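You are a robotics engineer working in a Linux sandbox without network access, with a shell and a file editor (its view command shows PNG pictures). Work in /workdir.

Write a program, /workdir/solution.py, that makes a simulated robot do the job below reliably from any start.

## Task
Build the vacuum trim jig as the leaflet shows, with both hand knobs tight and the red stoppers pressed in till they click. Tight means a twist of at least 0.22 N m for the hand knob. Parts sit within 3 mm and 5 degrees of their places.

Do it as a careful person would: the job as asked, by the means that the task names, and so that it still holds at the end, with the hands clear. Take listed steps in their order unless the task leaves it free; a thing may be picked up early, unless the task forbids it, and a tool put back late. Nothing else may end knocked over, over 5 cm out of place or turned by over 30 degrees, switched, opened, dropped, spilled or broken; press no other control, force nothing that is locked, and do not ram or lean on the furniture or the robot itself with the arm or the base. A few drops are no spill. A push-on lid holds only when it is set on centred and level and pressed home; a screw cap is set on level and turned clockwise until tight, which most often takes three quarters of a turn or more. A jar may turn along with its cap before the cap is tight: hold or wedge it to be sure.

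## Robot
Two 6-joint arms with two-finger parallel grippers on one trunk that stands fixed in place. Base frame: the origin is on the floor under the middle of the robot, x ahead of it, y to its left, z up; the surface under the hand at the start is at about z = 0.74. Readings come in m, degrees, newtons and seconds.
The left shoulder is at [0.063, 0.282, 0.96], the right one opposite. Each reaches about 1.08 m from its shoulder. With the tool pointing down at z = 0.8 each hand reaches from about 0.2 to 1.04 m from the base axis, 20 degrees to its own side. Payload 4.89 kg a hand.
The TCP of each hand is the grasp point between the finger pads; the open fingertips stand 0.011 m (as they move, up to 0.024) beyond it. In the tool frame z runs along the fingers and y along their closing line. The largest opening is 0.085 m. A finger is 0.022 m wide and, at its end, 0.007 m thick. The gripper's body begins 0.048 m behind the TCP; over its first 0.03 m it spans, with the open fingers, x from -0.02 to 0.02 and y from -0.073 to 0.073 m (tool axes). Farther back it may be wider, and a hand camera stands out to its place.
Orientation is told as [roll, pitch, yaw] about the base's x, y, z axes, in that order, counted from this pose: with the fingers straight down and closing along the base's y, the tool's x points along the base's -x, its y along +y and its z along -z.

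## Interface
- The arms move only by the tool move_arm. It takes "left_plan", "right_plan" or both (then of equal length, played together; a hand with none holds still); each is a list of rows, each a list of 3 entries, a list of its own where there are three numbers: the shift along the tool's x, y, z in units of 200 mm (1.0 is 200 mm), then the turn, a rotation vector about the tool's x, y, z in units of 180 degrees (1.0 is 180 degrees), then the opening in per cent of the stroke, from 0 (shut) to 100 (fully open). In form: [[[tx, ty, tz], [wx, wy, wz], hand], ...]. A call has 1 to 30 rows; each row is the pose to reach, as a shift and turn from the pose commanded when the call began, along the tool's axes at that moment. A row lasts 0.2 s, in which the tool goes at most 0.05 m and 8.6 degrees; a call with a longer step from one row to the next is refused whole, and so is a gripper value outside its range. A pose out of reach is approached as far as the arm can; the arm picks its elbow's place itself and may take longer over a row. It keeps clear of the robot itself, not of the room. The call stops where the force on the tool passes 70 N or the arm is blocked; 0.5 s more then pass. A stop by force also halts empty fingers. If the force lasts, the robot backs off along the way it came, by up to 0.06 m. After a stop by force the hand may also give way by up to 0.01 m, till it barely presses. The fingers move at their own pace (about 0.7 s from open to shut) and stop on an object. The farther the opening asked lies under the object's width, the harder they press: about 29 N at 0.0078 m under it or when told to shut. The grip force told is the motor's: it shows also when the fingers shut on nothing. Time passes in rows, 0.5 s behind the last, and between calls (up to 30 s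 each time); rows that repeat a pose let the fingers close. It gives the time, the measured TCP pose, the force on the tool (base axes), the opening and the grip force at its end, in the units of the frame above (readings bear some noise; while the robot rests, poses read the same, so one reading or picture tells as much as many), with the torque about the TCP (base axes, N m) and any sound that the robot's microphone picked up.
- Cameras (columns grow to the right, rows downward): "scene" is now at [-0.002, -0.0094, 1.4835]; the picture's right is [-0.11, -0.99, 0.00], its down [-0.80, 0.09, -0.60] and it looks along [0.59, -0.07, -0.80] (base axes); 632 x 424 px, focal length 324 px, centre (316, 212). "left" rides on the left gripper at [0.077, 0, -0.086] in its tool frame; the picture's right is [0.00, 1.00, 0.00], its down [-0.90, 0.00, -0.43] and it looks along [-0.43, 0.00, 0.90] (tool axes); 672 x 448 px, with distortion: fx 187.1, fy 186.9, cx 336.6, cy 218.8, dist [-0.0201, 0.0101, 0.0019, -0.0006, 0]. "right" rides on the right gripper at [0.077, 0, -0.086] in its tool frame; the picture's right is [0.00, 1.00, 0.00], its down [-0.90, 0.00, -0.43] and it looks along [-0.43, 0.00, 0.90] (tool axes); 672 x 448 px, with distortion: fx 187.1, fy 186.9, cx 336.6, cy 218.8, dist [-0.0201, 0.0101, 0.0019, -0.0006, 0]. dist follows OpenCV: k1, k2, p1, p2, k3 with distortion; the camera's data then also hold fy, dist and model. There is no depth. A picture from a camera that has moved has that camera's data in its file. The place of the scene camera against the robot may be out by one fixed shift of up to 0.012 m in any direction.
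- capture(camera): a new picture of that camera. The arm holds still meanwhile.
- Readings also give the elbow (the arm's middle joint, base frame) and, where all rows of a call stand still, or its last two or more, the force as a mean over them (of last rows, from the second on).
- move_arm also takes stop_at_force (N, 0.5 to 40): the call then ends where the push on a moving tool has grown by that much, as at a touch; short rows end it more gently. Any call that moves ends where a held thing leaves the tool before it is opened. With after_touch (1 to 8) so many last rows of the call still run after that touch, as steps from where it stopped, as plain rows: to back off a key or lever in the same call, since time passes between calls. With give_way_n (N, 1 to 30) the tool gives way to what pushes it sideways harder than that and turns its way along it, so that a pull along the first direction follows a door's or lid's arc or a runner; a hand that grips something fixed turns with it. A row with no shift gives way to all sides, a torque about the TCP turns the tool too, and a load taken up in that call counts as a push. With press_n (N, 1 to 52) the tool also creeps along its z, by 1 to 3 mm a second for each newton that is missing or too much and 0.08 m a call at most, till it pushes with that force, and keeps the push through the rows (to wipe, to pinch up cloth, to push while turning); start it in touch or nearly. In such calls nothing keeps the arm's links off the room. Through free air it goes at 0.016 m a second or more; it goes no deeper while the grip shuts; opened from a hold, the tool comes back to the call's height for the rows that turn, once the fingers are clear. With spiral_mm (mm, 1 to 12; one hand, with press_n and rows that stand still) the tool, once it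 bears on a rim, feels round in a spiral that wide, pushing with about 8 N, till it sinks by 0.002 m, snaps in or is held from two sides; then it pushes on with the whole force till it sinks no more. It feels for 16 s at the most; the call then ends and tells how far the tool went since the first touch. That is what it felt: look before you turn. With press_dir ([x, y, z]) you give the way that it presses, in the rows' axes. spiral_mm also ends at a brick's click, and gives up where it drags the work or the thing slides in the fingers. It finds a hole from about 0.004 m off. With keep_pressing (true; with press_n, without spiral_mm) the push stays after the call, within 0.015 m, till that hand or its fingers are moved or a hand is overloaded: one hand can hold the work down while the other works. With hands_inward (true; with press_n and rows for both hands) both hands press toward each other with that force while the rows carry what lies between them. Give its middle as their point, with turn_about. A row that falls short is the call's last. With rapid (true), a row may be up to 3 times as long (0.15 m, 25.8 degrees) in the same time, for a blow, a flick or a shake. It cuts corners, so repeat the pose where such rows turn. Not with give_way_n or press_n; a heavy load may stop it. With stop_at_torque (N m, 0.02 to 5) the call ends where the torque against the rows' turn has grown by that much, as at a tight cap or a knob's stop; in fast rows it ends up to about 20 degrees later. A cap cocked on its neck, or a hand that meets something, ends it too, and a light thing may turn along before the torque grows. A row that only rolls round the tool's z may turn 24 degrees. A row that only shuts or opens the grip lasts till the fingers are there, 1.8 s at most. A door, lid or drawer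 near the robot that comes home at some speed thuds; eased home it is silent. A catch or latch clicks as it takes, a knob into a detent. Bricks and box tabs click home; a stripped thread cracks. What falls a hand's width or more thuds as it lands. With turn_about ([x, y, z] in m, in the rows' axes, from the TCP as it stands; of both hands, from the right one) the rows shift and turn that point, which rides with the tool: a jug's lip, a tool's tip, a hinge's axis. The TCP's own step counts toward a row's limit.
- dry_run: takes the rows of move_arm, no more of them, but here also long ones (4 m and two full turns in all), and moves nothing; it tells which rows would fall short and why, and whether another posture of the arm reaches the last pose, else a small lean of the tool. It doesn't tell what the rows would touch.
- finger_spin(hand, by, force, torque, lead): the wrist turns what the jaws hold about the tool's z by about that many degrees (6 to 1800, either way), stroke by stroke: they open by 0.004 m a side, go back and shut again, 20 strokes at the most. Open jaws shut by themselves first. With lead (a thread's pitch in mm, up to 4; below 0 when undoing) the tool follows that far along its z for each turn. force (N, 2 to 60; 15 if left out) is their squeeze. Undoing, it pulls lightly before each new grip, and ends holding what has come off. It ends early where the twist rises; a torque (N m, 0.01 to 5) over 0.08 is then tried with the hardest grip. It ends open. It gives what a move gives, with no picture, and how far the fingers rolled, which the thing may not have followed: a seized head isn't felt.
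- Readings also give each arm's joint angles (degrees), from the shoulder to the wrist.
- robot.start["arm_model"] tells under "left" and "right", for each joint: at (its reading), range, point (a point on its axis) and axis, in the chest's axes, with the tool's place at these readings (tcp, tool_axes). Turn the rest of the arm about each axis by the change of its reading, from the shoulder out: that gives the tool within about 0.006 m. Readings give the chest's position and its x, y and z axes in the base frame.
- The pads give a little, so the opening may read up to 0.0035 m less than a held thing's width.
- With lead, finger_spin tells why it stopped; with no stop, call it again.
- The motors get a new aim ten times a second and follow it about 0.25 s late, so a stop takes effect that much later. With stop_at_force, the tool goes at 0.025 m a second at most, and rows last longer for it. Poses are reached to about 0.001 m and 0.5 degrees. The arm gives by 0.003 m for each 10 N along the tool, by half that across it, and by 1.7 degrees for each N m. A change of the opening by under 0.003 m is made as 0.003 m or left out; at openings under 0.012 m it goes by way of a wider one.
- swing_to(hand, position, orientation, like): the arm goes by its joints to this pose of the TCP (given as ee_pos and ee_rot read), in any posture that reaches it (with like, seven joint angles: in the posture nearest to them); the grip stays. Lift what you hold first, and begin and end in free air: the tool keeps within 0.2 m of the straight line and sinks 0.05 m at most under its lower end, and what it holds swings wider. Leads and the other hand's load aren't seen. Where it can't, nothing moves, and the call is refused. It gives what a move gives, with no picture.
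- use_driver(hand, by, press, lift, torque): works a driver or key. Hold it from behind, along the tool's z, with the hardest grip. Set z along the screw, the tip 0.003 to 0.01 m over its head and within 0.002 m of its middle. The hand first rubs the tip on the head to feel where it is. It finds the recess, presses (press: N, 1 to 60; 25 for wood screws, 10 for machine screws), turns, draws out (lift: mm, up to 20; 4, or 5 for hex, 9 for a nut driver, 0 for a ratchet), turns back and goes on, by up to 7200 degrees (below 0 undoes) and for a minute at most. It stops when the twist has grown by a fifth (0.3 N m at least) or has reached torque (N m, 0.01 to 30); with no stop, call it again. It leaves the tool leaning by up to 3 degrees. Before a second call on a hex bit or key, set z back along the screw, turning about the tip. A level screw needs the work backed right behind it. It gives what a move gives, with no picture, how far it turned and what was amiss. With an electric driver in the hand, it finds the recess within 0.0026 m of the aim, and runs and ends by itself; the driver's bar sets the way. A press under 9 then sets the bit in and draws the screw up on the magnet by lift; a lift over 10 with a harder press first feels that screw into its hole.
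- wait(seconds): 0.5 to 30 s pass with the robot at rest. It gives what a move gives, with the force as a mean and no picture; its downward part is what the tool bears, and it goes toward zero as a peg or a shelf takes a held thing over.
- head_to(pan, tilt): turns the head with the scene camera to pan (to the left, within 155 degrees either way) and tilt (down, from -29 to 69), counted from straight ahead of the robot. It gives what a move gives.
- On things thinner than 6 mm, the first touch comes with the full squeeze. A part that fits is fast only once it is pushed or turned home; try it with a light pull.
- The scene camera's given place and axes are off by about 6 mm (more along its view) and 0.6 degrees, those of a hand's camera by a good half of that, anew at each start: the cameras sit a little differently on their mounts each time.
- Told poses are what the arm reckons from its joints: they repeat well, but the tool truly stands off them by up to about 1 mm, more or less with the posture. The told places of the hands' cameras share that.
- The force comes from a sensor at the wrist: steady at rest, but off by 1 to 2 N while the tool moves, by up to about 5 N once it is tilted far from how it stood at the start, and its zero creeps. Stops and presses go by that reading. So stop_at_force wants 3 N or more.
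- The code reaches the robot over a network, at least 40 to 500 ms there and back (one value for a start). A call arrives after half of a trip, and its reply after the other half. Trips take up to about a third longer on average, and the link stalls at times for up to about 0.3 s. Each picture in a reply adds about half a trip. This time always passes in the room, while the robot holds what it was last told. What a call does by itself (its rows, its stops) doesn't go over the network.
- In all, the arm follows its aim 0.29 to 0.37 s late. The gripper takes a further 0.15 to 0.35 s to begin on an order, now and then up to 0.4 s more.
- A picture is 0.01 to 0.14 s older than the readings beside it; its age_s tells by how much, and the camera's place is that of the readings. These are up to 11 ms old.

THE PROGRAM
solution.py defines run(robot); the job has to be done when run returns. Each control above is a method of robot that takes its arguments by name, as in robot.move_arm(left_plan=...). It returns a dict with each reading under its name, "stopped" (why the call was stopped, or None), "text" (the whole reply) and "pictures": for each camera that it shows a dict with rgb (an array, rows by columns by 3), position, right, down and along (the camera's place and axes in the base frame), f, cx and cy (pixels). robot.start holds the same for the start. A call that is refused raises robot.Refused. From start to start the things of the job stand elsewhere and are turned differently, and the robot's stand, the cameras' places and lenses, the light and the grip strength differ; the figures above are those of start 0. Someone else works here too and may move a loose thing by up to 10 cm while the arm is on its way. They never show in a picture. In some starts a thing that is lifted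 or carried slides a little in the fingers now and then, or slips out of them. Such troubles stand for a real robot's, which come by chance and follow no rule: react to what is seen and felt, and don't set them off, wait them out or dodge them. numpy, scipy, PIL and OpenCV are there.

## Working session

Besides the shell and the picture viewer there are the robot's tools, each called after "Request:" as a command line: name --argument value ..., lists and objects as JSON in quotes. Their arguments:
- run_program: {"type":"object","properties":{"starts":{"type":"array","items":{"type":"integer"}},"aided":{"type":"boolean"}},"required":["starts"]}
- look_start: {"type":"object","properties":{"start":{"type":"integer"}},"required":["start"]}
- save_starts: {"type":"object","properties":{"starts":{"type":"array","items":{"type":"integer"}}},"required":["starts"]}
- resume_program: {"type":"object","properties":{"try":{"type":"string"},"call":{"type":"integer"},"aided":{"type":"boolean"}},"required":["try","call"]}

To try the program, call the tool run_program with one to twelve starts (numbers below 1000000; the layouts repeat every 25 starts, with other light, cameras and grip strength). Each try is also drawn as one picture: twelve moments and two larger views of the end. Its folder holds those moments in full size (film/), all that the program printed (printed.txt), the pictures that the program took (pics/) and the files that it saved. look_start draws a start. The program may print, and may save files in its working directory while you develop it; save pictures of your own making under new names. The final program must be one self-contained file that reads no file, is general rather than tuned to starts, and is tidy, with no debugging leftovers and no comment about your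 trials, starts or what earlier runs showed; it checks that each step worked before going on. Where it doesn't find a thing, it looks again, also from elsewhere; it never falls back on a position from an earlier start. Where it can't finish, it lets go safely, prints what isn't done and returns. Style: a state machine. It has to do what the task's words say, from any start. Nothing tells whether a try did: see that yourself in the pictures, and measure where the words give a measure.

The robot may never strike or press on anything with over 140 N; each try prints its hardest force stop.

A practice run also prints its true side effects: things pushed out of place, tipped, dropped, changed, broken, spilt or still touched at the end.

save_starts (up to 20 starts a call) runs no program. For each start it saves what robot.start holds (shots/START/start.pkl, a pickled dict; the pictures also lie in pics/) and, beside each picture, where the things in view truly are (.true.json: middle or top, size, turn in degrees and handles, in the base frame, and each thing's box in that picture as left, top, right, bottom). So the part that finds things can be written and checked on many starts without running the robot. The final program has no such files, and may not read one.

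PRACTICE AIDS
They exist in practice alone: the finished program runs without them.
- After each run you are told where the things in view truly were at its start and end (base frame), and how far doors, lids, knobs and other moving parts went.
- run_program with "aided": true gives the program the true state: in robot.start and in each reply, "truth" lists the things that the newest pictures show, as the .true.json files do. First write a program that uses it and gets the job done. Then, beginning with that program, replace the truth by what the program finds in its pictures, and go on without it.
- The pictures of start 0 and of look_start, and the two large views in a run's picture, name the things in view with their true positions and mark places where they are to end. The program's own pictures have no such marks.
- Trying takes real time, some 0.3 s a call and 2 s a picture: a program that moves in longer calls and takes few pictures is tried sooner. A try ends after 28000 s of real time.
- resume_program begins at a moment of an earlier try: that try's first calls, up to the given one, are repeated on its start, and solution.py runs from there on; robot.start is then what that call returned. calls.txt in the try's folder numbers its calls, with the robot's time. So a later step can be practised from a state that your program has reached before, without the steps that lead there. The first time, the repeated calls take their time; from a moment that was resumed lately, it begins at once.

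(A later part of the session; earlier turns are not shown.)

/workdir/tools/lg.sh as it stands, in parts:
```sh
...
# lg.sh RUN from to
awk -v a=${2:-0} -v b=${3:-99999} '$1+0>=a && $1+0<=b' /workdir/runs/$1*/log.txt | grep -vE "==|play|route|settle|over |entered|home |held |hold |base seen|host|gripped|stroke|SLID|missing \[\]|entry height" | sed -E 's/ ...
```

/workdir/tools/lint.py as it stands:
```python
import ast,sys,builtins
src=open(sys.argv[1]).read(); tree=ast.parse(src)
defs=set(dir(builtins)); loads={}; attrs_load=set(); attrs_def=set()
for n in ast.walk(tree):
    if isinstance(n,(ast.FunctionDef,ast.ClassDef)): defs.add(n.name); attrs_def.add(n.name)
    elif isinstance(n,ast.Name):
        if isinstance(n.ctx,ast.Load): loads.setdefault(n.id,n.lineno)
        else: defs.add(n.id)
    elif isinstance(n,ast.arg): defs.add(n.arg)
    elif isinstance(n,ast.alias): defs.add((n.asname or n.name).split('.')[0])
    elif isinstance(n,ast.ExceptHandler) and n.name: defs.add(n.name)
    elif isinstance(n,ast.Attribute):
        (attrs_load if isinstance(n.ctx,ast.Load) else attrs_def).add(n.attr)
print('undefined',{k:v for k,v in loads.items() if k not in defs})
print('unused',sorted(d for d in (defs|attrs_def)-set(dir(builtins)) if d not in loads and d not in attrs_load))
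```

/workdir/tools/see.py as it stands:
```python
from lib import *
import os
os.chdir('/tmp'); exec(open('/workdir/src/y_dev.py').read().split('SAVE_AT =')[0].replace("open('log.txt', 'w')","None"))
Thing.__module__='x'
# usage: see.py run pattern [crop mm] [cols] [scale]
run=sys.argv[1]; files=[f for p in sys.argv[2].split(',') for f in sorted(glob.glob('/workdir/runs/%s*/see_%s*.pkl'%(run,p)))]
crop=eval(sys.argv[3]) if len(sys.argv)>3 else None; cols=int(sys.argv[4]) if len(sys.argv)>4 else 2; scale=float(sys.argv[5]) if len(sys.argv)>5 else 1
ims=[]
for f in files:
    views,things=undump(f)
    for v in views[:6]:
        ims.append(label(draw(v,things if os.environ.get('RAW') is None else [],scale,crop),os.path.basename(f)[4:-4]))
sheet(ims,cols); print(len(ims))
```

```bash
cd /workdir; c() { awk -v a=$2 -v b=$3 '$1+0>=a && $1+0<=b' runs/042_start$1/log.txt | grep -vE "settle" | sed -E 's/np.float64//g; s/ +/ /g; s/ real .* mem [0-9]+//' | cut -c1-200; }; echo 102; c 102 171 190; echo 140; c 140 531 545; c 140 572 602 | grep -v "play l 3 {}"
```

```text
102
 171.5 play l 13 {'rapid': True} off [0.02 0.59 0.68] F [ 0.3 -0.3 0.2] w 31.2 
 171.5 inspect ball moved 0.2 0.0 tilt 0 ball 45/0.54 ball 44/0.54 dowel 34/0.37 ring -13/0.22
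 171.5 == plan call 91 ball
 171.5 plan ball left cost 0.7 tilts 0 0 w 0.016 seat [153. -66. 11.] drop 0.003
 171.5 == fetch call 91 ball
 171.5 route 0.834 room 7.0 [ 8.17 0.76 0.82 0. 0. -2.57]
 180.0 play l 15 {'rapid': True} off [-0.11 0.71 0.25] F [ 0.6 -0.1 -0.1] w 31.2 
 180.0 fetch ball moved 0.6 0.0 edges 0.53 colour 1.00 len 31
 183.2 play l 11 {'stop_at_force': 6} off [0.04 1.01 0.45] F [ 0.1 -0.2 -0.1] w 31.2 
 184.7 play l 1 {} off [0.04 0.91 0.55] F [ 0.2 0.1 -0.4] w 15.6 
 184.7 gripped 15.6 for 16.0 36.2
 184.7 == carry call 95 ball
 184.7 route 0.850 room 7.0 [-21.37 0.7 0.82 0. -0. 6.57]
 186.7 play l 16 {'rapid': True} off [154.28 312.92 32.71] F [-0.1 0.3 -0.2] w 0.0 stopped in row 6 (left hand): the held thing left the tool heard: thud
 186.7 UPSET stopped in row 6 (left hand): the held thing left the tool; the commanded pose is now the measured one
 186.7 SETBACK 1 stopped in row 6 (left hand): the held thing left the tool; the commanded pose is now the measured one
 186.7 == recover call 96 ball
 186.7 LOST ball
140
 534.7 play l 12 {'rapid': True} off [-0.46 -0.93 -0.23] F [-0.2 0.6 1. ] w 36.3 
 534.7 fetch ring moved 0.4 0.0 edges 0.80 colour 0.95 len 38
 538.2 play l 10 {'stop_at_force': 6} off [ 0.26 0.47 -0.23] F [-0.4 0.9 0.3] w 36.3 
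 539.6 play l 1 {} off [ 0.26 0.57 -0.13] F [0.1 1. 0.7] w 20.5 
 539.6 gripped 20.5 for 22.0 32.1
 539.6 == carry call 281 ring
 539.6 route 0.897 room 7.0 [-8.61 0.85 0.89 0. -0. 8.75]
 541.5 play l 12 {'rapid': True} off [-94.2 158.87 5.02] F [0.2 0.5 0.5] w 0.0 stopped in row 6 (left hand): the held thing left the tool 
 541.5 UPSET stopped in row 6 (left hand): the held thing left the tool; the commanded pose is now the measured one
 541.5 SETBACK 1 stopped in row 6 (left hand): the held thing left the tool; the commanded pose is now the measured one
 541.5 == recover call 282 ring
 541.5 LOST ring
 572.1 play l 13 {'rapid': True} off [ 0.05 -0.29 -0.58] F [0. 0.2 1.1] w 85.1 
 572.1 inspect ring moved 0.4 0.0 tilt 0 ring 152/0.81
 572.1 == plan call 294 ring
 572.1 plan ring left cost 1.1 tilts 0 0 w 0.022 seat [-80. 0. 96.] drop 0.0
 572.1 == fetch call 294 ring
 572.1 route 0.834 room 7.0 [-27.79 0.52 0.81 -0. -0. 4.24]
 580.4 play l 4 {'rapid': True} off [-0.12 0.08 0.05] F [-0.5 0.3 0.6] w 36.1 
 580.4 fetch ring moved 0.2 0.0 edges 0.84 colour 1.00 len 44
 584.0 play l 11 {'stop_at_force': 6} off [ 0.33 -0.18 -0.45] F [-0.2 1. 0.5] w 36.1 
 585.5 play l 1 {} off [ 0.43 -0.18 -0.55] F [-0.2 0.5 0.6] w 22.1 
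 585.5 gripped 22.1 for 22.0 32.2
 585.5 == carry call 298 ring
 585.5 route 0.896 room 7.0 [-8.6 0.85 0.89 0. -0. 8.75]
 590.0 play l 18 {'rapid': True} off [0.18 0.17 0.13] F [-0.4 0.6 0.3] w 22.1 
 590.0 == aim call 299 ring
 590.0 held 0.76
 590.0 hold [0.04 0.04 0.09] [ 0.04 -0.55 -0. ]
 590.0 base seen [0.05 0.62 0.08] [ 0.1 -0.03 -0.06] length 720 edges 0.71
 592.6 play l 4 {'stop_at_force': 4} off [ 0.21 -0.85 0.37] F [-0.8 0.6 0.2] w 22.1 
 593.7 play l 1 {'rapid': True} off [ 0.21 -0.85 0.37] F [-0.5 0.3 0.2] w 22.1 
 595.1 == insert call 303 ring
 595.1 over part off [ 0.04 -0.28 18.25] [ 0.1 -0.24 134.91] F [-0.5 0.6 0.2] T [-0.1 -0.07 -0.01]
 596.8 play l 4 {'stop_at_force': 4} off [ 0.13 -0.67 -0.34] F [-0.1 0.2 0.3] w 22.1 
 596.8 entered part off [ 0. -0.24 13.36] [ -0.02 -0.19 134.91] F [-0.1 0.2 0.3] T [-0.06 -0.05 0.02]
 598.7 play l 5 {'stop_at_force': 8} off [ 0.53 -0.67 -0.14] F [-0.6 0.6 0.5] w 22.1 
 598.7 home part off [-0.28 0.04 0.16] [ -0.02 -0.19 134.91] F [-0.6 0.6 0.5] T [-0.1 -0.07 0.02]
 598.7 held 0.51
 598.7 SLID? 0.51 -> 0.52 ((0.0013384037894514614), (1.1136079036821551))
 598.7 hold [0. 0. 0.] [0. 0. 0.]
 598.7 height 0.5
 598.7 == release call 306 ring
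 601.5 play l 3 {'rapid': True} off [ 0.43 -0.54 -0.04] F [-0.6 0.1 0.4] w 36.8 
 601.5 == verify call 307 ring
 601.5 base seen [-0.25 -0.04 0.14] [ 0.08 -0.02 -0.04] length 752 edges 0.75
 601.5 SEATED ring [-0.31 -0.17 0.85] [-0.01 -0.39 -0. ] level [-0.45 0.01 0.04] edges 0.81 colour 0.94
 601.5 == choose call 308 ring
 601.5 SETBACK 3 no ring was found
 601.5 == survey call 308 ring
 601.5 route 0.923 room 7.0 [ 21.73 0.89 0.89 0. -0. 117.81]
```

```bash
cd /workdir; awk '$1+0>=608 && $1+0<=1100' runs/042_start110/log.txt | grep -E "plan |hold |held|SLID|entered|home|SEATED|LOST|UPSET|aside|gripped|HANGS|height|inspect ring|base seen" | sed -E 's/np.float64//g; s/ +/ /g; s/ T \[.*//; s/ level.*//; s/part off //; s/length.*edges//' | cut -c1-110 | head -75
```

```text
 608.9 inspect ring moved 0.5 0.0 tilt 0 ring 157/0.91
 608.9 == plan call 314 real 1222 cpu 125 mem 686 ring
 608.9 plan ring left cost 2.0 tilts 15 15 w 0.022 seat [80. 0. 96.] drop 0.0
 621.2 gripped 20.4 for 22.0 28.5
 624.6 held 0.83
 624.6 hold [ 0.05 0.07 -0.08] [ 0.04 -0.79 0.01]
 624.6 base seen [ 0.34 0.27 -0.45] [-0.03 0.02 -0.43]  0.60
 636.0 entered [-0.09 -0.32 18.07] [-0.17 0.15 75.69] F [1.5 0.4 2.5]
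 637.4 held 0.91
 637.4 hold [ 0.11 0.03 -0.15] [ 0.03 -0.02 0.01]
 637.4 base seen [-0.28 -0.03 -0.24] [-0.02 0.02 0.03]  0.64
 641.6 entered [ 0.06 -0.1 17.85] [ 0.23 -0.25 75.73] F [ 1.4 -0.1 2.1]
 642.9 held 0.88
 642.9 hold [ 0.07 0.03 -0.06] [0.02 0.08 0.01]
 642.9 base seen [-0. 0. -0.29] [-0.02 0.02 -0. ]  0.62
 647.2 entered [ 0.15 -0.41 18.16] [-0.33 0.1 75.59] F [ 1.8 -0.3 2.1]
 648.5 held 0.91
 648.5 hold [ 0.09 0.02 -0.07] [0.02 0.13 0. ]
 648.5 base seen [-0.14 0.06 -0.24] [-0.02 0.02 0.01]  0.64
 654.3 entered [-0.68 -0.18 18.02] [ 0.06 -0.09 75.62] F [1.6 0. 2.3]
 655.6 held 0.88
 655.6 hold [ 0.08 0.01 -0.08] [0.01 0.03 0. ]
 655.6 base seen [-0.04 -0.03 -0.26] [-0.03 0.02 -0.02]  0.63
 661.4 entered [ 0.14 0.76 18.25] [ 0.1 -0.17 75.64] F [2. 0.1 1.8]
 662.8 held 0.87
 662.8 hold [ 0.01 0.01 -0.04] [ 0.01 -0.03 0. ]
 662.8 base seen [ 0.01 -0.05 -0.12] [-0.02 0.02 0.01]  0.65
 666.9 entered [ 0.25 -0.6 18.13] [-0.19 0.52 75.78] F [ 1.9 -0.1 2. ]
 668.2 held 0.91
 668.2 hold [ 0.09 0. -0.08] [0.01 0.09 0. ]
 668.2 base seen [ 0.12 -0.06 -0.22] [-0.03 0.02 -0.01]  0.65
 673.8 entered [ 0.84 0.64 18.25] [ 0.02 -0.29 75.77] F [ 2.1 -0.1 1.9]
 675.1 == set_aside call 362 real 1391 cpu 134 mem 686 ring
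 680.4 held 0.76
 680.4 hold [ 0.05 -0.02 -0.01] [-0. 0.48 -0. ]
 683.7 aside ring foot 0.7 [-0.1 1.3 2.8]
 691.9 inspect ring moved 0.5 0.0 tilt 0 ring 152/0.85
 691.9 == plan call 370 real 1422 cpu 134 mem 686 ring
 691.9 plan ring left cost 2.0 tilts 15 15 w 0.022 seat [80. 0. 96.] drop 0.0
 705.8 gripped 20.4 for 22.0 27.5
 709.8 held 0.83
 709.8 hold [0.14 0.06 0.09] [ 0.03 -1.02 0.01]
 709.8 base seen [-0.04 0.08 -0.2 ] [-0.03 0.03 -0.01]  0.64
 720.9 entered [-0.04 -0.53 17.37] [-0. 0.11 75.35] F [1.4 0.3 2. ]
 722.2 held 0.88
 722.2 hold [ 0.09 0.04 -0.14] [ 0.02 -0.24 0.01]
 722.2 base seen [ 0.08 0.14 -0.23] [-0.02 0.01 0.04]  0.63
 725.1 entered [-0.26 0.46 17.84] [ 0.13 -0.11 75.32] F [ 1.4 -0.1 2. ]
 726.5 held 0.86
 726.5 hold [ 0.11 0.03 -0.11] [0.02 0.19 0.01]
 726.5 base seen [-0. -0.06 -0.14] [-0.01 0.03 -0.02]  0.67
 730.7 entered [ 0.71 -0.3 17.61] [-0.44 0.26 75.29] F [2.1 0. 2. ]
 732.1 held 0.88
 732.1 hold [ 0.12 0.02 -0.12] [0.02 0.06 0.01]
 732.1 base seen [ 0.12 0.19 -0.13] [-0.01 0.02 -0.01]  0.67
 737.7 entered [ 1.39 -0.05 17.84] [ 0.36 -0.13 75.29] F [2. 0. 1.9]
 739.1 held 0.88
 739.1 hold [ 0.17 0.01 -0.15] [0.02 0.19 0. ]
 739.1 base seen [-0.31 -0.14 -0.08] [-0.02 0.03 0. ]  0.66
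 743.3 entered [-1.48 0.43 17.99] [-0.29 0.17 75.37] F [ 1.5 -0.3 2.1]
 744.7 held 0.86
 744.7 hold [ 0.04 0.01 -0.08] [ 0.01 -0.02 0. ]
 744.7 base seen [ 0.23 -0.1 -0.16] [-0. 0.03 -0. ]  0.67
 753.3 entered [-0.15 0.84 17.97] [ 0.28 -0.24 75.41] F [ 1.7 -0.1 1.5]
 754.7 held 0.85
 754.7 hold [ 0.06 0. -0.02] [0.01 0.24 0. ]
 754.7 base seen [ 0.03 0.32 -0.22] [-0.01 0.02 -0. ]  0.65
 761.6 entered [-0.13 -1.4 18.05] [-0.04 -0.02 75.35] F [ 1.6 -0.2 1.5]
 763.0 == set_aside call 420 real 1632 cpu 143 mem 686 ring
 767.3 held 0.61
 767.3 hold [ 0.06 0.02 -0.11] [-0. -0.15 -0. ]
 770.5 aside ring foot 0.6 [0.7 0.9 3. ]
 777.6 inspect ring moved 0.4 0.3 tilt 0 ring 162/0.91
 777.6 == plan call 428 real 1665 cpu 143 mem 686 ring
 777.6 plan ring left cost 1.9 tilts 15 15 w 0.022 seat [80. 0. 96.] drop 0.0
```

```bash
cd /workdir; awk '$1+0>=777 && $1+0<=1400' runs/042_start110/log.txt | grep -E "plan |entered|home|SEATED|LOST|UPSET|aside|gripped|HANGS|height|inspect ring|found|search|SETB" | grep -v "==" | sed -E 's/np.float64//g; s/ +/ /g; s/ T \[.*//; s/ level.*//; s/part off //; s/length.*edges//; s/ F \[.*//' | cut -c1-110 | head -50; grep -E "SEATED (nest|gasket|plain)" runs/042_start110/log.txt | cut -c1-130; ls runs/042_start110 | grep -E "see_03[1-4]" | tr '\n' ' '
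```

```text
 777.6 inspect ring moved 0.4 0.3 tilt 0 ring 162/0.91
 777.6 plan ring left cost 1.9 tilts 15 15 w 0.022 seat [80. 0. 96.] drop 0.0
 792.0 gripped 20.4 for 22.0 27.6
 800.5 entered [ 0.7 1.1 17.68] [-0.12 0.11 75.07]
 806.1 entered [-0.92 -0.68 18.08] [ 0.33 -0.14 75.11]
 810.3 entered [-1.1 0.46 17.92] [-0.08 0.05 75.07]
 817.3 entered [ 0.75 -0.63 17.92] [-0.06 0.02 75.17]
 824.2 entered [-0.44 0.14 17.94] [-0.13 -0.05 75.19]
 832.5 entered [ 0.22 0.06 17.88] [-0.05 -0.15 75.29]
 836.7 entered [ 0.68 -0.25 18. ] [-0.01 -0.19 75.3 ]
 838.1 SETBACK 3 the ring had to be put down too often
 845.8 aside ring foot 0.6 [1. 1.1 3. ]
 853.3 inspect ring moved 0.4 0.3 tilt 0 ring 158/0.85
 853.3 plan ring left cost 1.9 tilts 15 15 w 0.022 seat [80. 0. 96.] drop 0.0
 866.9 gripped 20.4 for 22.0 27.8
 876.8 entered [-0.55 0.25 17.94] [-0.03 -0.02 74.87]
 886.5 entered [ 0.43 0.41 18.11] [-0.05 -0.22 74.89]
 896.3 entered [-0.28 -0.54 18.37] [ 0.17 0.14 74.88]
 900.4 entered [ 0.51 0.7 17.84] [ 0.18 0.1 74.98]
 910.1 entered [-0.55 -0.63 18.27] [-0.66 -0.17 74.89]
 917.0 entered [-0.18 0.68 18.44] [ 0.2 0.06 74.96]
 925.1 entered [ 0.28 -0.38 17.99] [ 0.15 0.11 75.08]
 926.5 SETBACK 4 the ring had to be put down too often
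 934.0 aside ring foot 0.5 [0.4 1.4 2.4]
 941.2 inspect ring moved 0.4 0.2 tilt 0 ring 173/0.93
 941.2 plan ring left cost 1.9 tilts 15 15 w 0.022 seat [80. 0. 96.] drop 0.0
 954.2 gripped 20.4 for 22.0 27.5
 956.6 UPSET stopped in row 9 (left hand): the held thing left the tool; the commanded pose is now the measure
 956.6 SETBACK 5 stopped in row 9 (left hand): the held thing left the tool; the commanded pose is now the mea
 956.6 LOST ring
 960.6 search [-170.33 -136.44 14.99]
 982.6 found ring [-231.44 -172.33 5.23] tilt 0
 989.9 inspect ring moved 0.2 0.0 tilt 0 ring 137/0.87
 989.9 plan ring left cost 1.9 tilts 15 15 w 0.022 seat [80. 0. 96.] drop 0.0
1002.6 gripped 20.4 for 22.0 27.5
1009.4 entered [ 1.29 -0.07 18.35] [ 0.06 -0.02 74.96]
1018.9 entered [-1.52 -0.07 18.28] [-0.33 -0.06 74.93]
1030.2 entered [-0.2 2.1 17.87] [ 0.3 -0.07 75.09]
1034.5 entered [ 0.1 -1.21 18.23] [ 0.21 0.04 75.08]
1040.2 entered [ 0.77 1.09 18.62] [-0.22 0.24 75.13]
1050.9 entered [-0.86 -0.54 18.5 ] [ 0.23 -0.01 75.19]
1062.2 entered [-1.03 1.47 11.9 ] [-0.24 0.09 75.27]
1063.8 home [-1.03 1.27 1.3 ] [-0.24 0.09 75.27]
1063.8 height 1.3
1065.9 SEATED ring [-0.88 1.7 0.65] [-0.02 0.02 0. ]
1073.4 inspect ring moved 0.4 0.3 tilt 0 ring 149/0.84
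1073.4 plan ring left cost 1.9 tilts 15 15 w 0.022 seat [-80. 0. 96.] drop 0.003
1084.6 gripped 20.4 for 22.0 27.6
1094.8 entered [ 0.44 0.11 17.88] [-0.01 0.16 60. ]
1100.3 entered [ 0.03 0.18 18.33] [ 0.15 -0.39 60.04]
 505.9 SEATED plain wall [ 0.37 -0.32  1.29] [0.07 0.28 0.1 ] level [ 0.41 -0.18  0.09] edges 0.94 colour 1.00
 525.7 SEATED gasket [1.3  0.34 0.2 ] [-0.03  0.01 -0.02] level [1.29 0.36 0.14] edges 0.88 colour 0.99
 597.7 SEATED nest [-1.62  1.56  0.53] [ 0.03 -0.2   0.08] level [-1.6   1.57  0.41] edges 0.80 colour 0.71
see_0314_inspect.pkl see_0316_fetch.pkl see_0320_hold.pkl see_0330_hold.pkl see_0335_hold.pkl see_0340_hold.pkl see_0346_hold.pkl 
```

```bash
cd /workdir; for s in 102 140 110 153 166 124 122 101; do echo "== $s"; grep -A14 -E "play.*left the tool" runs/042_start$s/log.txt | grep -E "play.*left the tool|search \[" | sed -E 's/ +/ /g; s/stopped in//; s/the held thing left the tool//; s/\{.*\}//' | cut -c1-130; awk '/left the tool/{f=1} f&&/found (ring|ball|dowel|stopper|knob|bushing)/{print; f=0}' runs/042_start$s/log.txt | cut -c1-80;  done; grep -E "found ball" runs/042_start102/log.txt; head -60 runs/042_start140/log.txt | grep "found ring"; grep "found ring" runs/042_start140/log.txt | head -4
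```

```text
== 102
 186.7 play l 16  off [154.28 312.92 32.71] F [-0.1 0.3 -0.2] w 0.0  row 6 (left hand):  heard: thud
 190.5 search [-178.65 -177.22 15. ]
 757.0 found ball [173.71 217.78   7.77] tilt 92
== 140
 541.5 play l 12  off [-94.2 158.87 5.02] F [0.2 0.5 0.5] w 0.0  row 6 (left hand):  
 545.4 search [-125.14 -180.21 15. ]
 691.6 found dowel [ -17.98 -117.94   16.95] tilt 0
== 110
 342.4 play l 19  off [ 94.13 -274.78 38.4 ] F [ 0.5 -0.2 0.4] w 0.0  row 6 (left hand):  
 345.8 search [274.41 95.82 15. ]
 387.7 play r 19  off [250.01 105.54 12.06] F [0.3 1.2 0.1] w 0.0  row 6 (right hand):  
 391.2 search [285.04 41.85 15. ]
 540.1 play r 28  off [ -18.85 -458.49 4.61] F [ 0.3 -0.2 -0.3] w 22.8  row 6 (right hand):  
 544.1 search [456.53 -16.86 15. ]
 956.6 play l 17  off [-133.15 250.13 5.79] F [0.7 1.6 2.1] w 0.0  row 9 (left hand):  heard: thud
 960.6 search [-170.33 -136.44 14.99]
1157.3 play l 17  off [-208.2 319. -10.18] F [-0.6 1.9 1.8] w 0.0  row 6 (left hand):  
1161.1 search [-400.84 -212.56 14.99]
 982.6 found ring [-231.44 -172.33    5.23] tilt 0
1316.5 found ring [ 99.86 176.08   1.39] tilt 0
== 153
 646.0 play r 13  off [-50.94 114.72 5.15] F [0.1 1.5 0.3] w 0.0  row 9 (right hand):  heard: thud
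 650.1 search [ -87.21 -120.91 15. ]
 699.1 play r 15  off [ 22.6 306.55 4.61] F [0.4 1.6 0.4] w 0.0  row 5 (right hand):  
 702.8 search [-118.79 -196.21 15. ]
1829.0 play r 18  off [-355.22 -155.65 1.64] F [ 0. 0.4 -0.1] w 30.7  row 6 (right hand):  
1833.5 search [ 399.23 -167.28 15.01]
 672.6 found ring [-120.18 -196.85   24.4 ] tilt 0
 718.2 found ring [-119.72 -197.3    24.41] tilt 0
== 166
== 124
 280.1 play l 19  off [127.64 155.9 92.21] F [ 0. 0.5 -0.1] w 0.0  row 6 (left hand):  
 283.6 search [-221.07 -49.61 14.99]
 338.4 play l 20  off [147.46 278.31 93.52] F [-1.3 -0.8 0.5] w 0.0  row 6 (left hand):  
 342.0 search [-289.18 -29.78 14.99]
 652.2 found ring [-125.08 -162.04   24.21] tilt 0
== 122
== 101
 229.2 play l 20  off [-209.23 -366.08 77.01] F [-0.3 -0.6 -0.6] w 0.0  row 5 (left hand):  
 232.8 search [ 209.79 -144.35 15. ]
 254.4 found bushing [ 206.57 -179.99   10.75] tilt 77
  91.3 found ball [  25.32 -233.14   19.96] tilt 0
  91.3 found ball [-222.65 -191.04   20.12] tilt 0
 757.0 found ball [173.71 217.78   7.77] tilt 92
 795.0 found ball [173.66 220.42   6.84] tilt 88
 105.8 found ring [ 286.96 -226.76    5.18] tilt 0
 105.8 found ring [-131.92 -206.8    24.12] tilt 0
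 864.6 found ring [ 51.12 -44.   101.12] tilt 0
1069.4 found ring [ -7.86 -48.03 101.1 ] tilt 0
```

View /workdir/runs/042_start102/film.png

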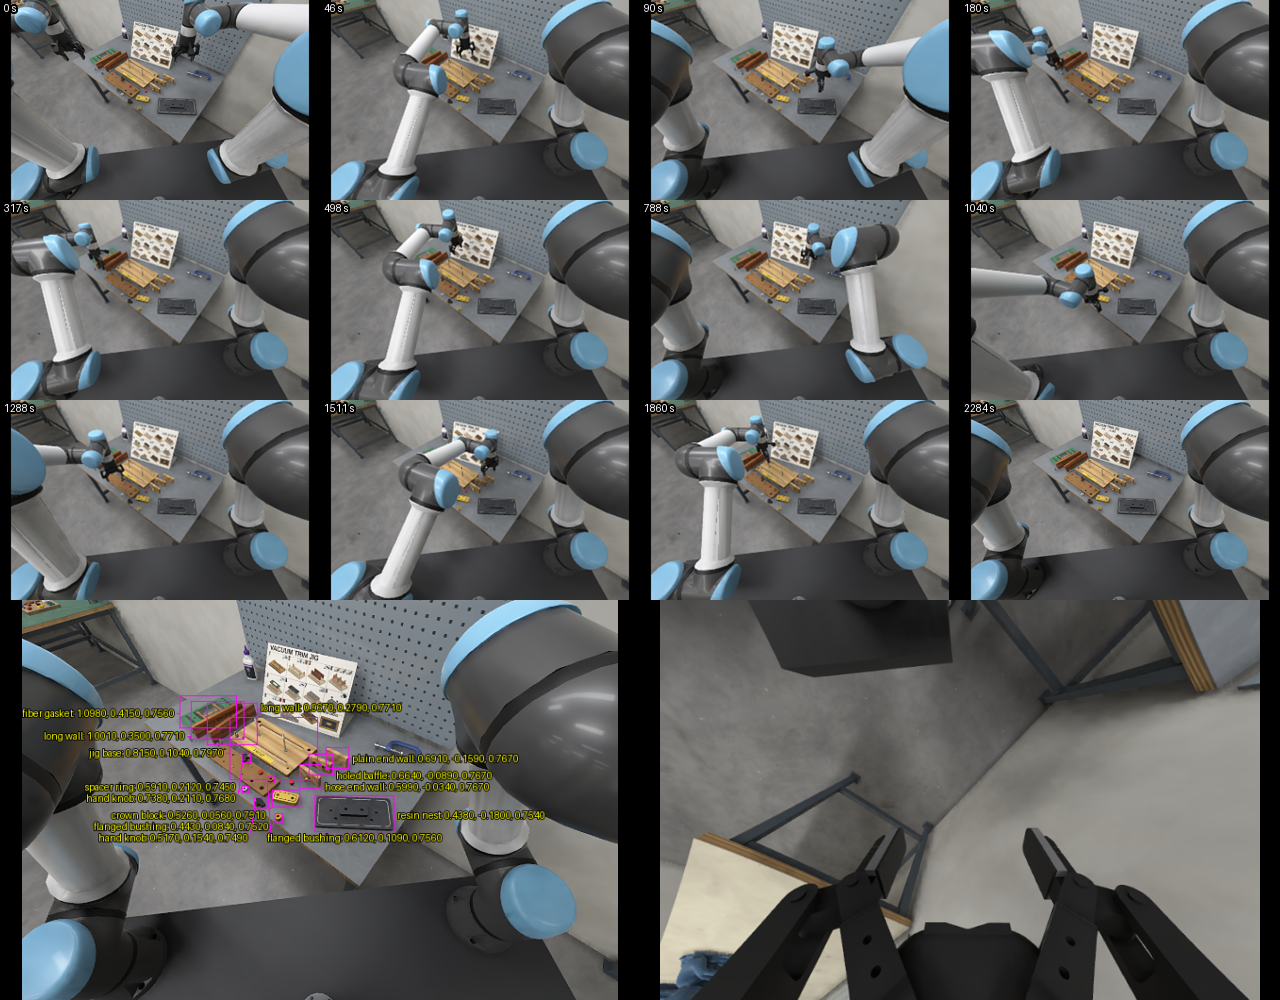

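```bash
cd /workdir; awk '$1+0>=506 && $1+0<=600' runs/042_start110/log.txt | grep -E "plan |entered|home|SEATED|LOST|base seen|JIG|found" | grep -v "==" | sed -E 's/np.float64//g; s/ +/ /g; s/ T \[.*//; s/ level.*//; s/part off //' | cut -c1-130; cd tools; python see.py 042_start110 0320,0330 "(250,150,430,330)" 2 4
```

```text
 517.8 base seen [0.68 0.38 0.26] [-0.02 0. -0.09] length 443 edges 0.77
 520.8 entered [ 0.05 -0.2 29.26] [ -0.02 0.16 -179.88] F [ 0.5 0. -0.4]
 523.7 home [ 0.39 -0.18 3.59] [ -0.06 0.05 -179.89] F [ 0.3 0.2 -0.5]
 525.7 base seen [-0.56 -0.08 0.06] [-0.01 0. 0.01] length 437 edges 0.78
 525.7 SEATED gasket [1.3 0.34 0.2 ] [-0.03 0.01 -0.02]
 525.7 plan nest right cost 0.6 tilts 0 0 w 0.042 seat [ 0. 0. 84.] drop 0.0
 540.1 LOST nest
 556.8 found nest [459.46 -17. 14.41] tilt 0
 556.8 plan nest right cost 0.6 tilts 0 0 w 0.042 seat [ 0. 0. 84.] drop 0.0
 583.8 base seen [ 1.15 0.94 -0.15] [ 0. -0.01 1.12] length 302 edges 0.78
 592.4 entered [-0.14 0.05 24.78] [-0.1 -0.15 -0.05] F [ 0.5 0.1 -4.6]
 595.2 home [-0.28 -0.71 -0.11] [-0.2 -0.23 -0.04] F [ 0.1 -0.2 -2.5]
 597.7 base seen [ 1.56 -2.34 -0.34] [-0. 0. -0.01] length 131 edges 0.69
 597.7 SEATED nest [-1.62 1.56 0.53] [ 0.03 -0.2 0.08]
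   0.0 began Sat Dec 26 22:02:59 2026
2
```

View /workdir/view/a.png

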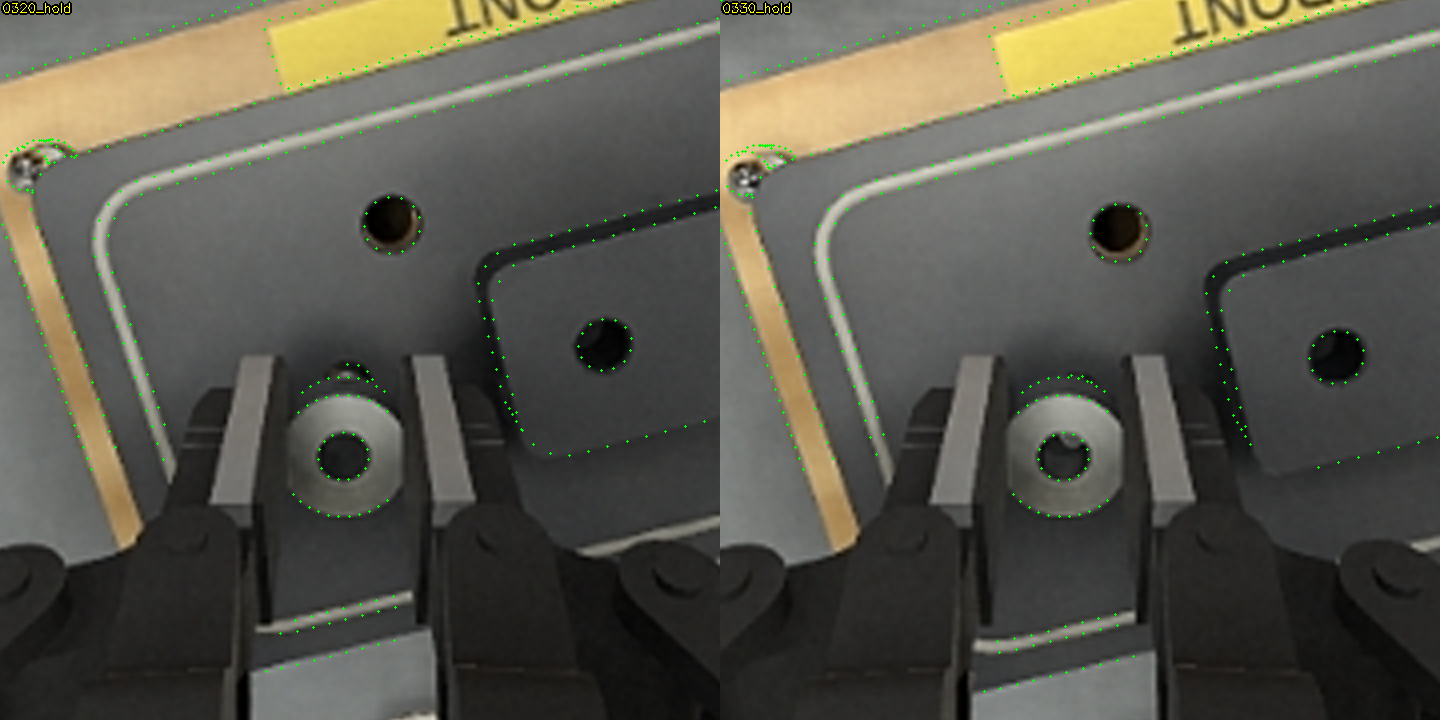

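```bash
cd /workdir; ls; wc -l src/*.py; cat tools/build.sh
```

```text
__pycache__
pics
runs
shots
solution.py
src
start0
tools
view
   152 src/a_kin.py
   222 src/b_shape.py
   164 src/c_parts.py
    45 src/d_hand.py
   376 src/e_view.py
   130 src/f_find.py
   250 src/g_small.py
   122 src/gg_fallen.py
   331 src/h_plan.py
   188 src/i_arm.py
   245 src/j_job.py
   590 src/k_job.py
    33 src/x1.py
    86 src/x2.py
    30 src/x3.py
    20 src/x4.py
    20 src/x5.py
    14 src/x6.py
    34 src/x7.py
    27 src/x8.py
    29 src/xlib.py
    39 src/xrig.py
    60 src/y_dev.py
  3207 total
#!/bin/bash
cd /workdir
if [ "$1" = final ]; then cat src/[a-w]*_*.py | grep -v '#D$' > solution.py; else cat src/[a-w]*_*.py src/y_dev.py $@ > solution.py; fi
python -m py_compile solution.py && wc -l solution.py && python tools/lint.py solution.py
```

```bash
cd /workdir; cat src/i_arm.py
```

```text
# ---------------------------------------------------------------- moving an arm

STROKE = 0.085
BRISK, GENTLE, SLOW, CREEP = (0.08, 18), (0.05, 12), (0.005, 2), (0.0015, 1)    # m and degrees a row


class Upset(Exception):
    """Something has happened that the running state can't go on from."""


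def between(A, B, share):
    return pose(A[:3, 3] + share * (B[:3, 3] - A[:3, 3]), A[:3, :3] @ from_rotvec(share * rotvec(A[:3, :3].T @ B[:3, :3])))


def paced(path, pace):
    """Rows along a path that start and end gently."""
    effort = np.r_[0, np.cumsum([max(np.divide(gap(a, b), pace)) for a, b in pairwise(path)])]
    shares = np.linspace(0, 1, int(1.5 * effort[-1]) + 2)[1:-1]
    marks = np.interp(shares ** 2 * (3 - 2 * shares) * effort[-1], effort, np.arange(len(path)))
    return [between(path[int(mark)], path[int(mark) + 1], mark % 1) for mark in marks] + [path[-1]]


class Arm:
    """One arm with its camera, the pose and opening that it was last told, and what it holds."""

    def __init__(self, robot, hand):
        self.robot, self.hand, self.reading = robot, hand, robot.start
        self.kinematics, self.camera = Kinematics(hand, robot.start), Camera()
        self.aim, self.opening = self.tool, STROKE
        self.load = self.hold = None
        self.shunned = []    # poses at which a grasp has failed
        self.headroom = 0    # kept over all known things, against what may lie on them unseen
        self.home = self.kinematics.tool(np.array([95 * self.kinematics.side, 0.3, TABLE + 0.31, 0, 0, 0]))

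    @property
    def tool(self):
        turned = Rotation.from_euler('xyz', self.reading[self.hand + '_ee_rot'], degrees=True)
        return pose(self.reading[self.hand + '_ee_pos'], turned.as_matrix() @ FINGERS_DOWN)

    @property
    def width(self):
        return self.reading[self.hand + '_width']

    @property
    def force(self):
        return np.array(self.reading[self.hand + '_ft_force'])

    @property
    def torque(self):
        return np.array(self.reading[self.hand + '_torque'])

    def play(self, steps, **options):
        """Goes through poses and openings, one a row; tells whether the touch or twist that was asked for came."""
        for first in range(0, len(steps), 30):
            goal, rows = self.aim, []
            for step in steps[first:first + 30]:
                goal, self.opening = (step, self.opening) if np.ndim(step) else (goal, float(np.clip(step, 0, STROKE)))
                change = inverse(self.aim) @ goal
                rows.append([(change[:3, 3] / 0.2).tolist(), (rotvec(change[:3, :3]) / np.pi).tolist(),
                             100 * self.opening / STROKE])
            self.reading = self.robot.move_arm(**{self.hand + '_plan': rows}, **options)
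            stopped = self.reading['stopped']
            drifted = 'rapid' in options and max(np.divide(gap(self.tool, goal), (0.001, 0.6))) > 1
            replaced = stopped or 'press_n' in options or 'out of reach' in self.reading['text']
            self.aim = self.tool if drifted or replaced else goal
            note('   play', self.hand[0], len(rows), options, 'off', (self.tool - goal)[:3, 3] * 1e3, 'F', self.force, 'w %.1f' % (self.width * 1e3), (self.reading['stopped'] or '').replace('the force on the tool changed by as much as was asked', 'FORCE').split('; the commanded')[0], extra(self.reading))  #D
            if self.load:
                self.load.pose = self.tool @ self.hold
            if stopped and 'asked' not in stopped:
                raise Upset(stopped)
            if stopped:
                return True
        return False

    def move(self, goal, pace=GENTLE):
        """Goes straight to a pose through free air."""
        self.play(paced([self.aim, goal], pace), rapid=True)

    def feel(self, path, pace, force):
        """Goes evenly along a path; tells whether it met something."""
        rows = []
        for start, end in pairwise([self.aim, *path]):
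            count = int(max(np.divide(gap(start, end), pace))) + 1
            rows += [between(start, end, (k + 1) / count) for k in range(count)]
        return self.play(rows, stop_at_force=force)

    def settle(self, goal, points):
        """Goes to a pose so closely that these points of the load stand right over their places.

        The arm makes no step under a millimetre, so it comes up to the pose again and again till it lands well.
        """
        points, middle = apply(self.hold, points), apply(self.hold, np.mean(points, 0))
        self.move(goal)
        for count in range(1, 14):
            miss = np.linalg.norm((apply(goal, points) - apply(self.tool, points))[:, :2], axis=1).max()
            note('   settle %d %.2f' % (count, miss * 1e3))  #D
            if miss < (0.3 + 0.025 * count) * MM:
                return
            error = np.r_[(apply(goal, middle) - apply(self.tool, middle))[:2], 0, 0, 0,
                          rotvec(goal[:3, :3] @ self.tool[:3, :3].T)[2]]
            aim = twisted(self.aim, error / min(count, 3), apply(self.tool, middle))
            away = twisted(aim, spread((0.002, 0.002, 0.003), (0, 0, 1.2)), aim[:3, 3])
            self.play([away, away, aim])

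    def lower(self, way, pace, force):
        return self.feel([shifted(self.aim, -way * UP)], pace, force)

    def look(self):
        view = View(self.robot.capture(camera=self.hand)['pictures'][self.hand], self.camera, self.width)
        if self.load:
            self.load.pose = view.tool @ self.hold
        return view

    def room(self, tools, obstacles):
        """The room that hand and load have to spare at each of the tool's poses."""
        width, tools = round(self.width, 3), pose(-self.headroom * UP) @ tools
        room = hand_room(self, *hand_hull(*sorted((width, width if self.load else round(self.opening, 3)))), tools, obstacles)
        return np.minimum(room, clearance(self.load.shape.hull, tools @ self.hold, obstacles).min(0)) if self.load else room

    def open_wide(self, obstacles):
        """Has the hand open with its next move, so that the fingers leave the view free, if there is room for that."""
        if hand_room(self, *hand_hull(round(self.width, 3), STROKE), self.tool[None], obstacles)[0] > 0.005:
            self.opening = STROKE

    def within_reach(self, stances):
        """The poses of stances, each drawn in or pushed out as far as the arm needs to take it."""
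        shifts = np.outer(sorted(np.arange(-150, 151) * 0.002, key=abs), (0, 1, 0, 0, 0, 0))
        first = (self.kinematics.slack(stances[:, None] + shifts) >= -0.002).argmax(1)
        return np.array([self.kinematics.tool(stance) for stance in stances + shifts[first]])

    def route(self, goal, obstacles):
        """The legs of a way to a pose: up, across and down, as low as clears the obstacles."""
        start, end = (self.kinematics.stance(T) for T in (self.aim, goal))
        shares = np.linspace(0, 1, int(max(gap(self.aim, goal)[0] / 0.015, np.abs(end - start).max() / 6)) + 3)[:, None]
        line = np.array([self.kinematics.tool(stance) for stance in start + shares * (end - start)])
        line[:, :3, 3] = self.aim[:3, 3] + shares * (goal[:3, 3] - self.aim[:3, 3])
        line = self.kinematics.stance(line)
        hang = max(self.tool[2, 3] - self.load.corners[:, 2].min(), 0.024) if self.load else 0.024
        ways = []
        lowest = max(TABLE + 0.07 + hang, (max if self.headroom else min)(start[2], end[2]))
        for height in lowest + np.arange(0, 0.24, 0.015):
            raised = line.copy()
            raised[:, 2] = np.maximum(line[:, 2], height)
            across = self.within_reach(raised)
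            ways.append((min(self.room(across, obstacles).min(), 0.007) - 0.002 * height, raised, across))
            if ways[-1][0] >= 0.007 - 0.002 * height:
                break
        _, raised, across = max(ways, key=lambda way: way[0])
        up, down = (self.within_reach(np.linspace(a, b, 12)) for a, b in ((start, raised[0]), (raised[-1], end)))
        note('  route %.3f room %.1f' % (raised[:, 2].max(), 1e3 * self.room(across, obstacles).min()), end)  #D
        return [self.aim, *up[1:]], across, [*down[:-1], goal]

    def travel(self, goal, obstacles):
        """Goes to a pose over the obstacles; where unseen things may lie about, it feels its way down."""
        *legs, down = self.route(goal, obstacles)
        wary, calls = self.headroom and down[0][2, 3] > goal[2, 3] + 0.001, [[]]
        for leg in legs + ([] if wary else [down]):
            rows = paced(leg, GENTLE if self.load else BRISK) if max(gap(leg[0], leg[-1])) > 1e-4 else []
            if len(calls[-1]) + len(rows) > 30:
                calls.append([])
            calls[-1] += rows
        for rows in calls:
            self.play(rows, rapid=True)
        if wary and self.feel(down[1:], (0.04, 8), 12):
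            raise Upset('the hand has met something')

    def viewpoint(self, point, height, slant, obstacles, spins=range(-150, 151, 30), earlier=()):
        """Cost and pose of the best view of a point, slant degrees off the fingers' line, unlike the earlier views."""
        way = point - self.kinematics.shoulder
        pan = np.degrees(np.arctan2(way[1], way[0])) + 9 * self.kinematics.side
        tools, costs = [], []
        for lean, spin, rise in product((-24, -12, 0, 12, 24, 36), spins, (0, 0.03, 0.07, 0.15)):
            R = turn('z', pan) @ turn('y', -lean) @ turn('z', spin) @ FINGERS_DOWN
            sight, offset = R @ turn('y', -slant)[:, 2], R @ CAMERA_MOUNT[:3, 3]
            eye = point + sight * (height + rise + offset[2] - point[2]) / sight[2]
            tools.append(pose(eye - offset, R))
            alike = max((ramp(angle_between(eye - point, view.eye - point), 45, 0) for view in earlier), default=0)
            costs.append(abs(lean) / 40 + rise / 0.05 + 3 * alike + 2 * ramp(sight[2], -0.8, -0.5))
        tools, stances = np.array(tools), self.kinematics.stance(np.array(tools))
        costs = np.array(costs) + np.abs(stances[:, 5] - self.kinematics.stance(self.aim)[5]) / 400
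        around = point + np.r_[np.eye(3), -np.eye(3)[:2]] * 0.008
        others = [thing for thing in obstacles if not thing.touches(point, 0.002)]
        usable = np.flatnonzero(self.kinematics.slack(stances) > 0)
        usable = usable[self.room(tools[usable], obstacles) > 0.006]
        hidden = [hidden_by(others, around, (tools[k] @ CAMERA_MOUNT)[:3, 3]).mean() for k in usable]
        return min(zip(costs[usable] + 6 * np.array(hidden), tools[usable]), key=lambda way: way[0], default=(np.inf, None))
```

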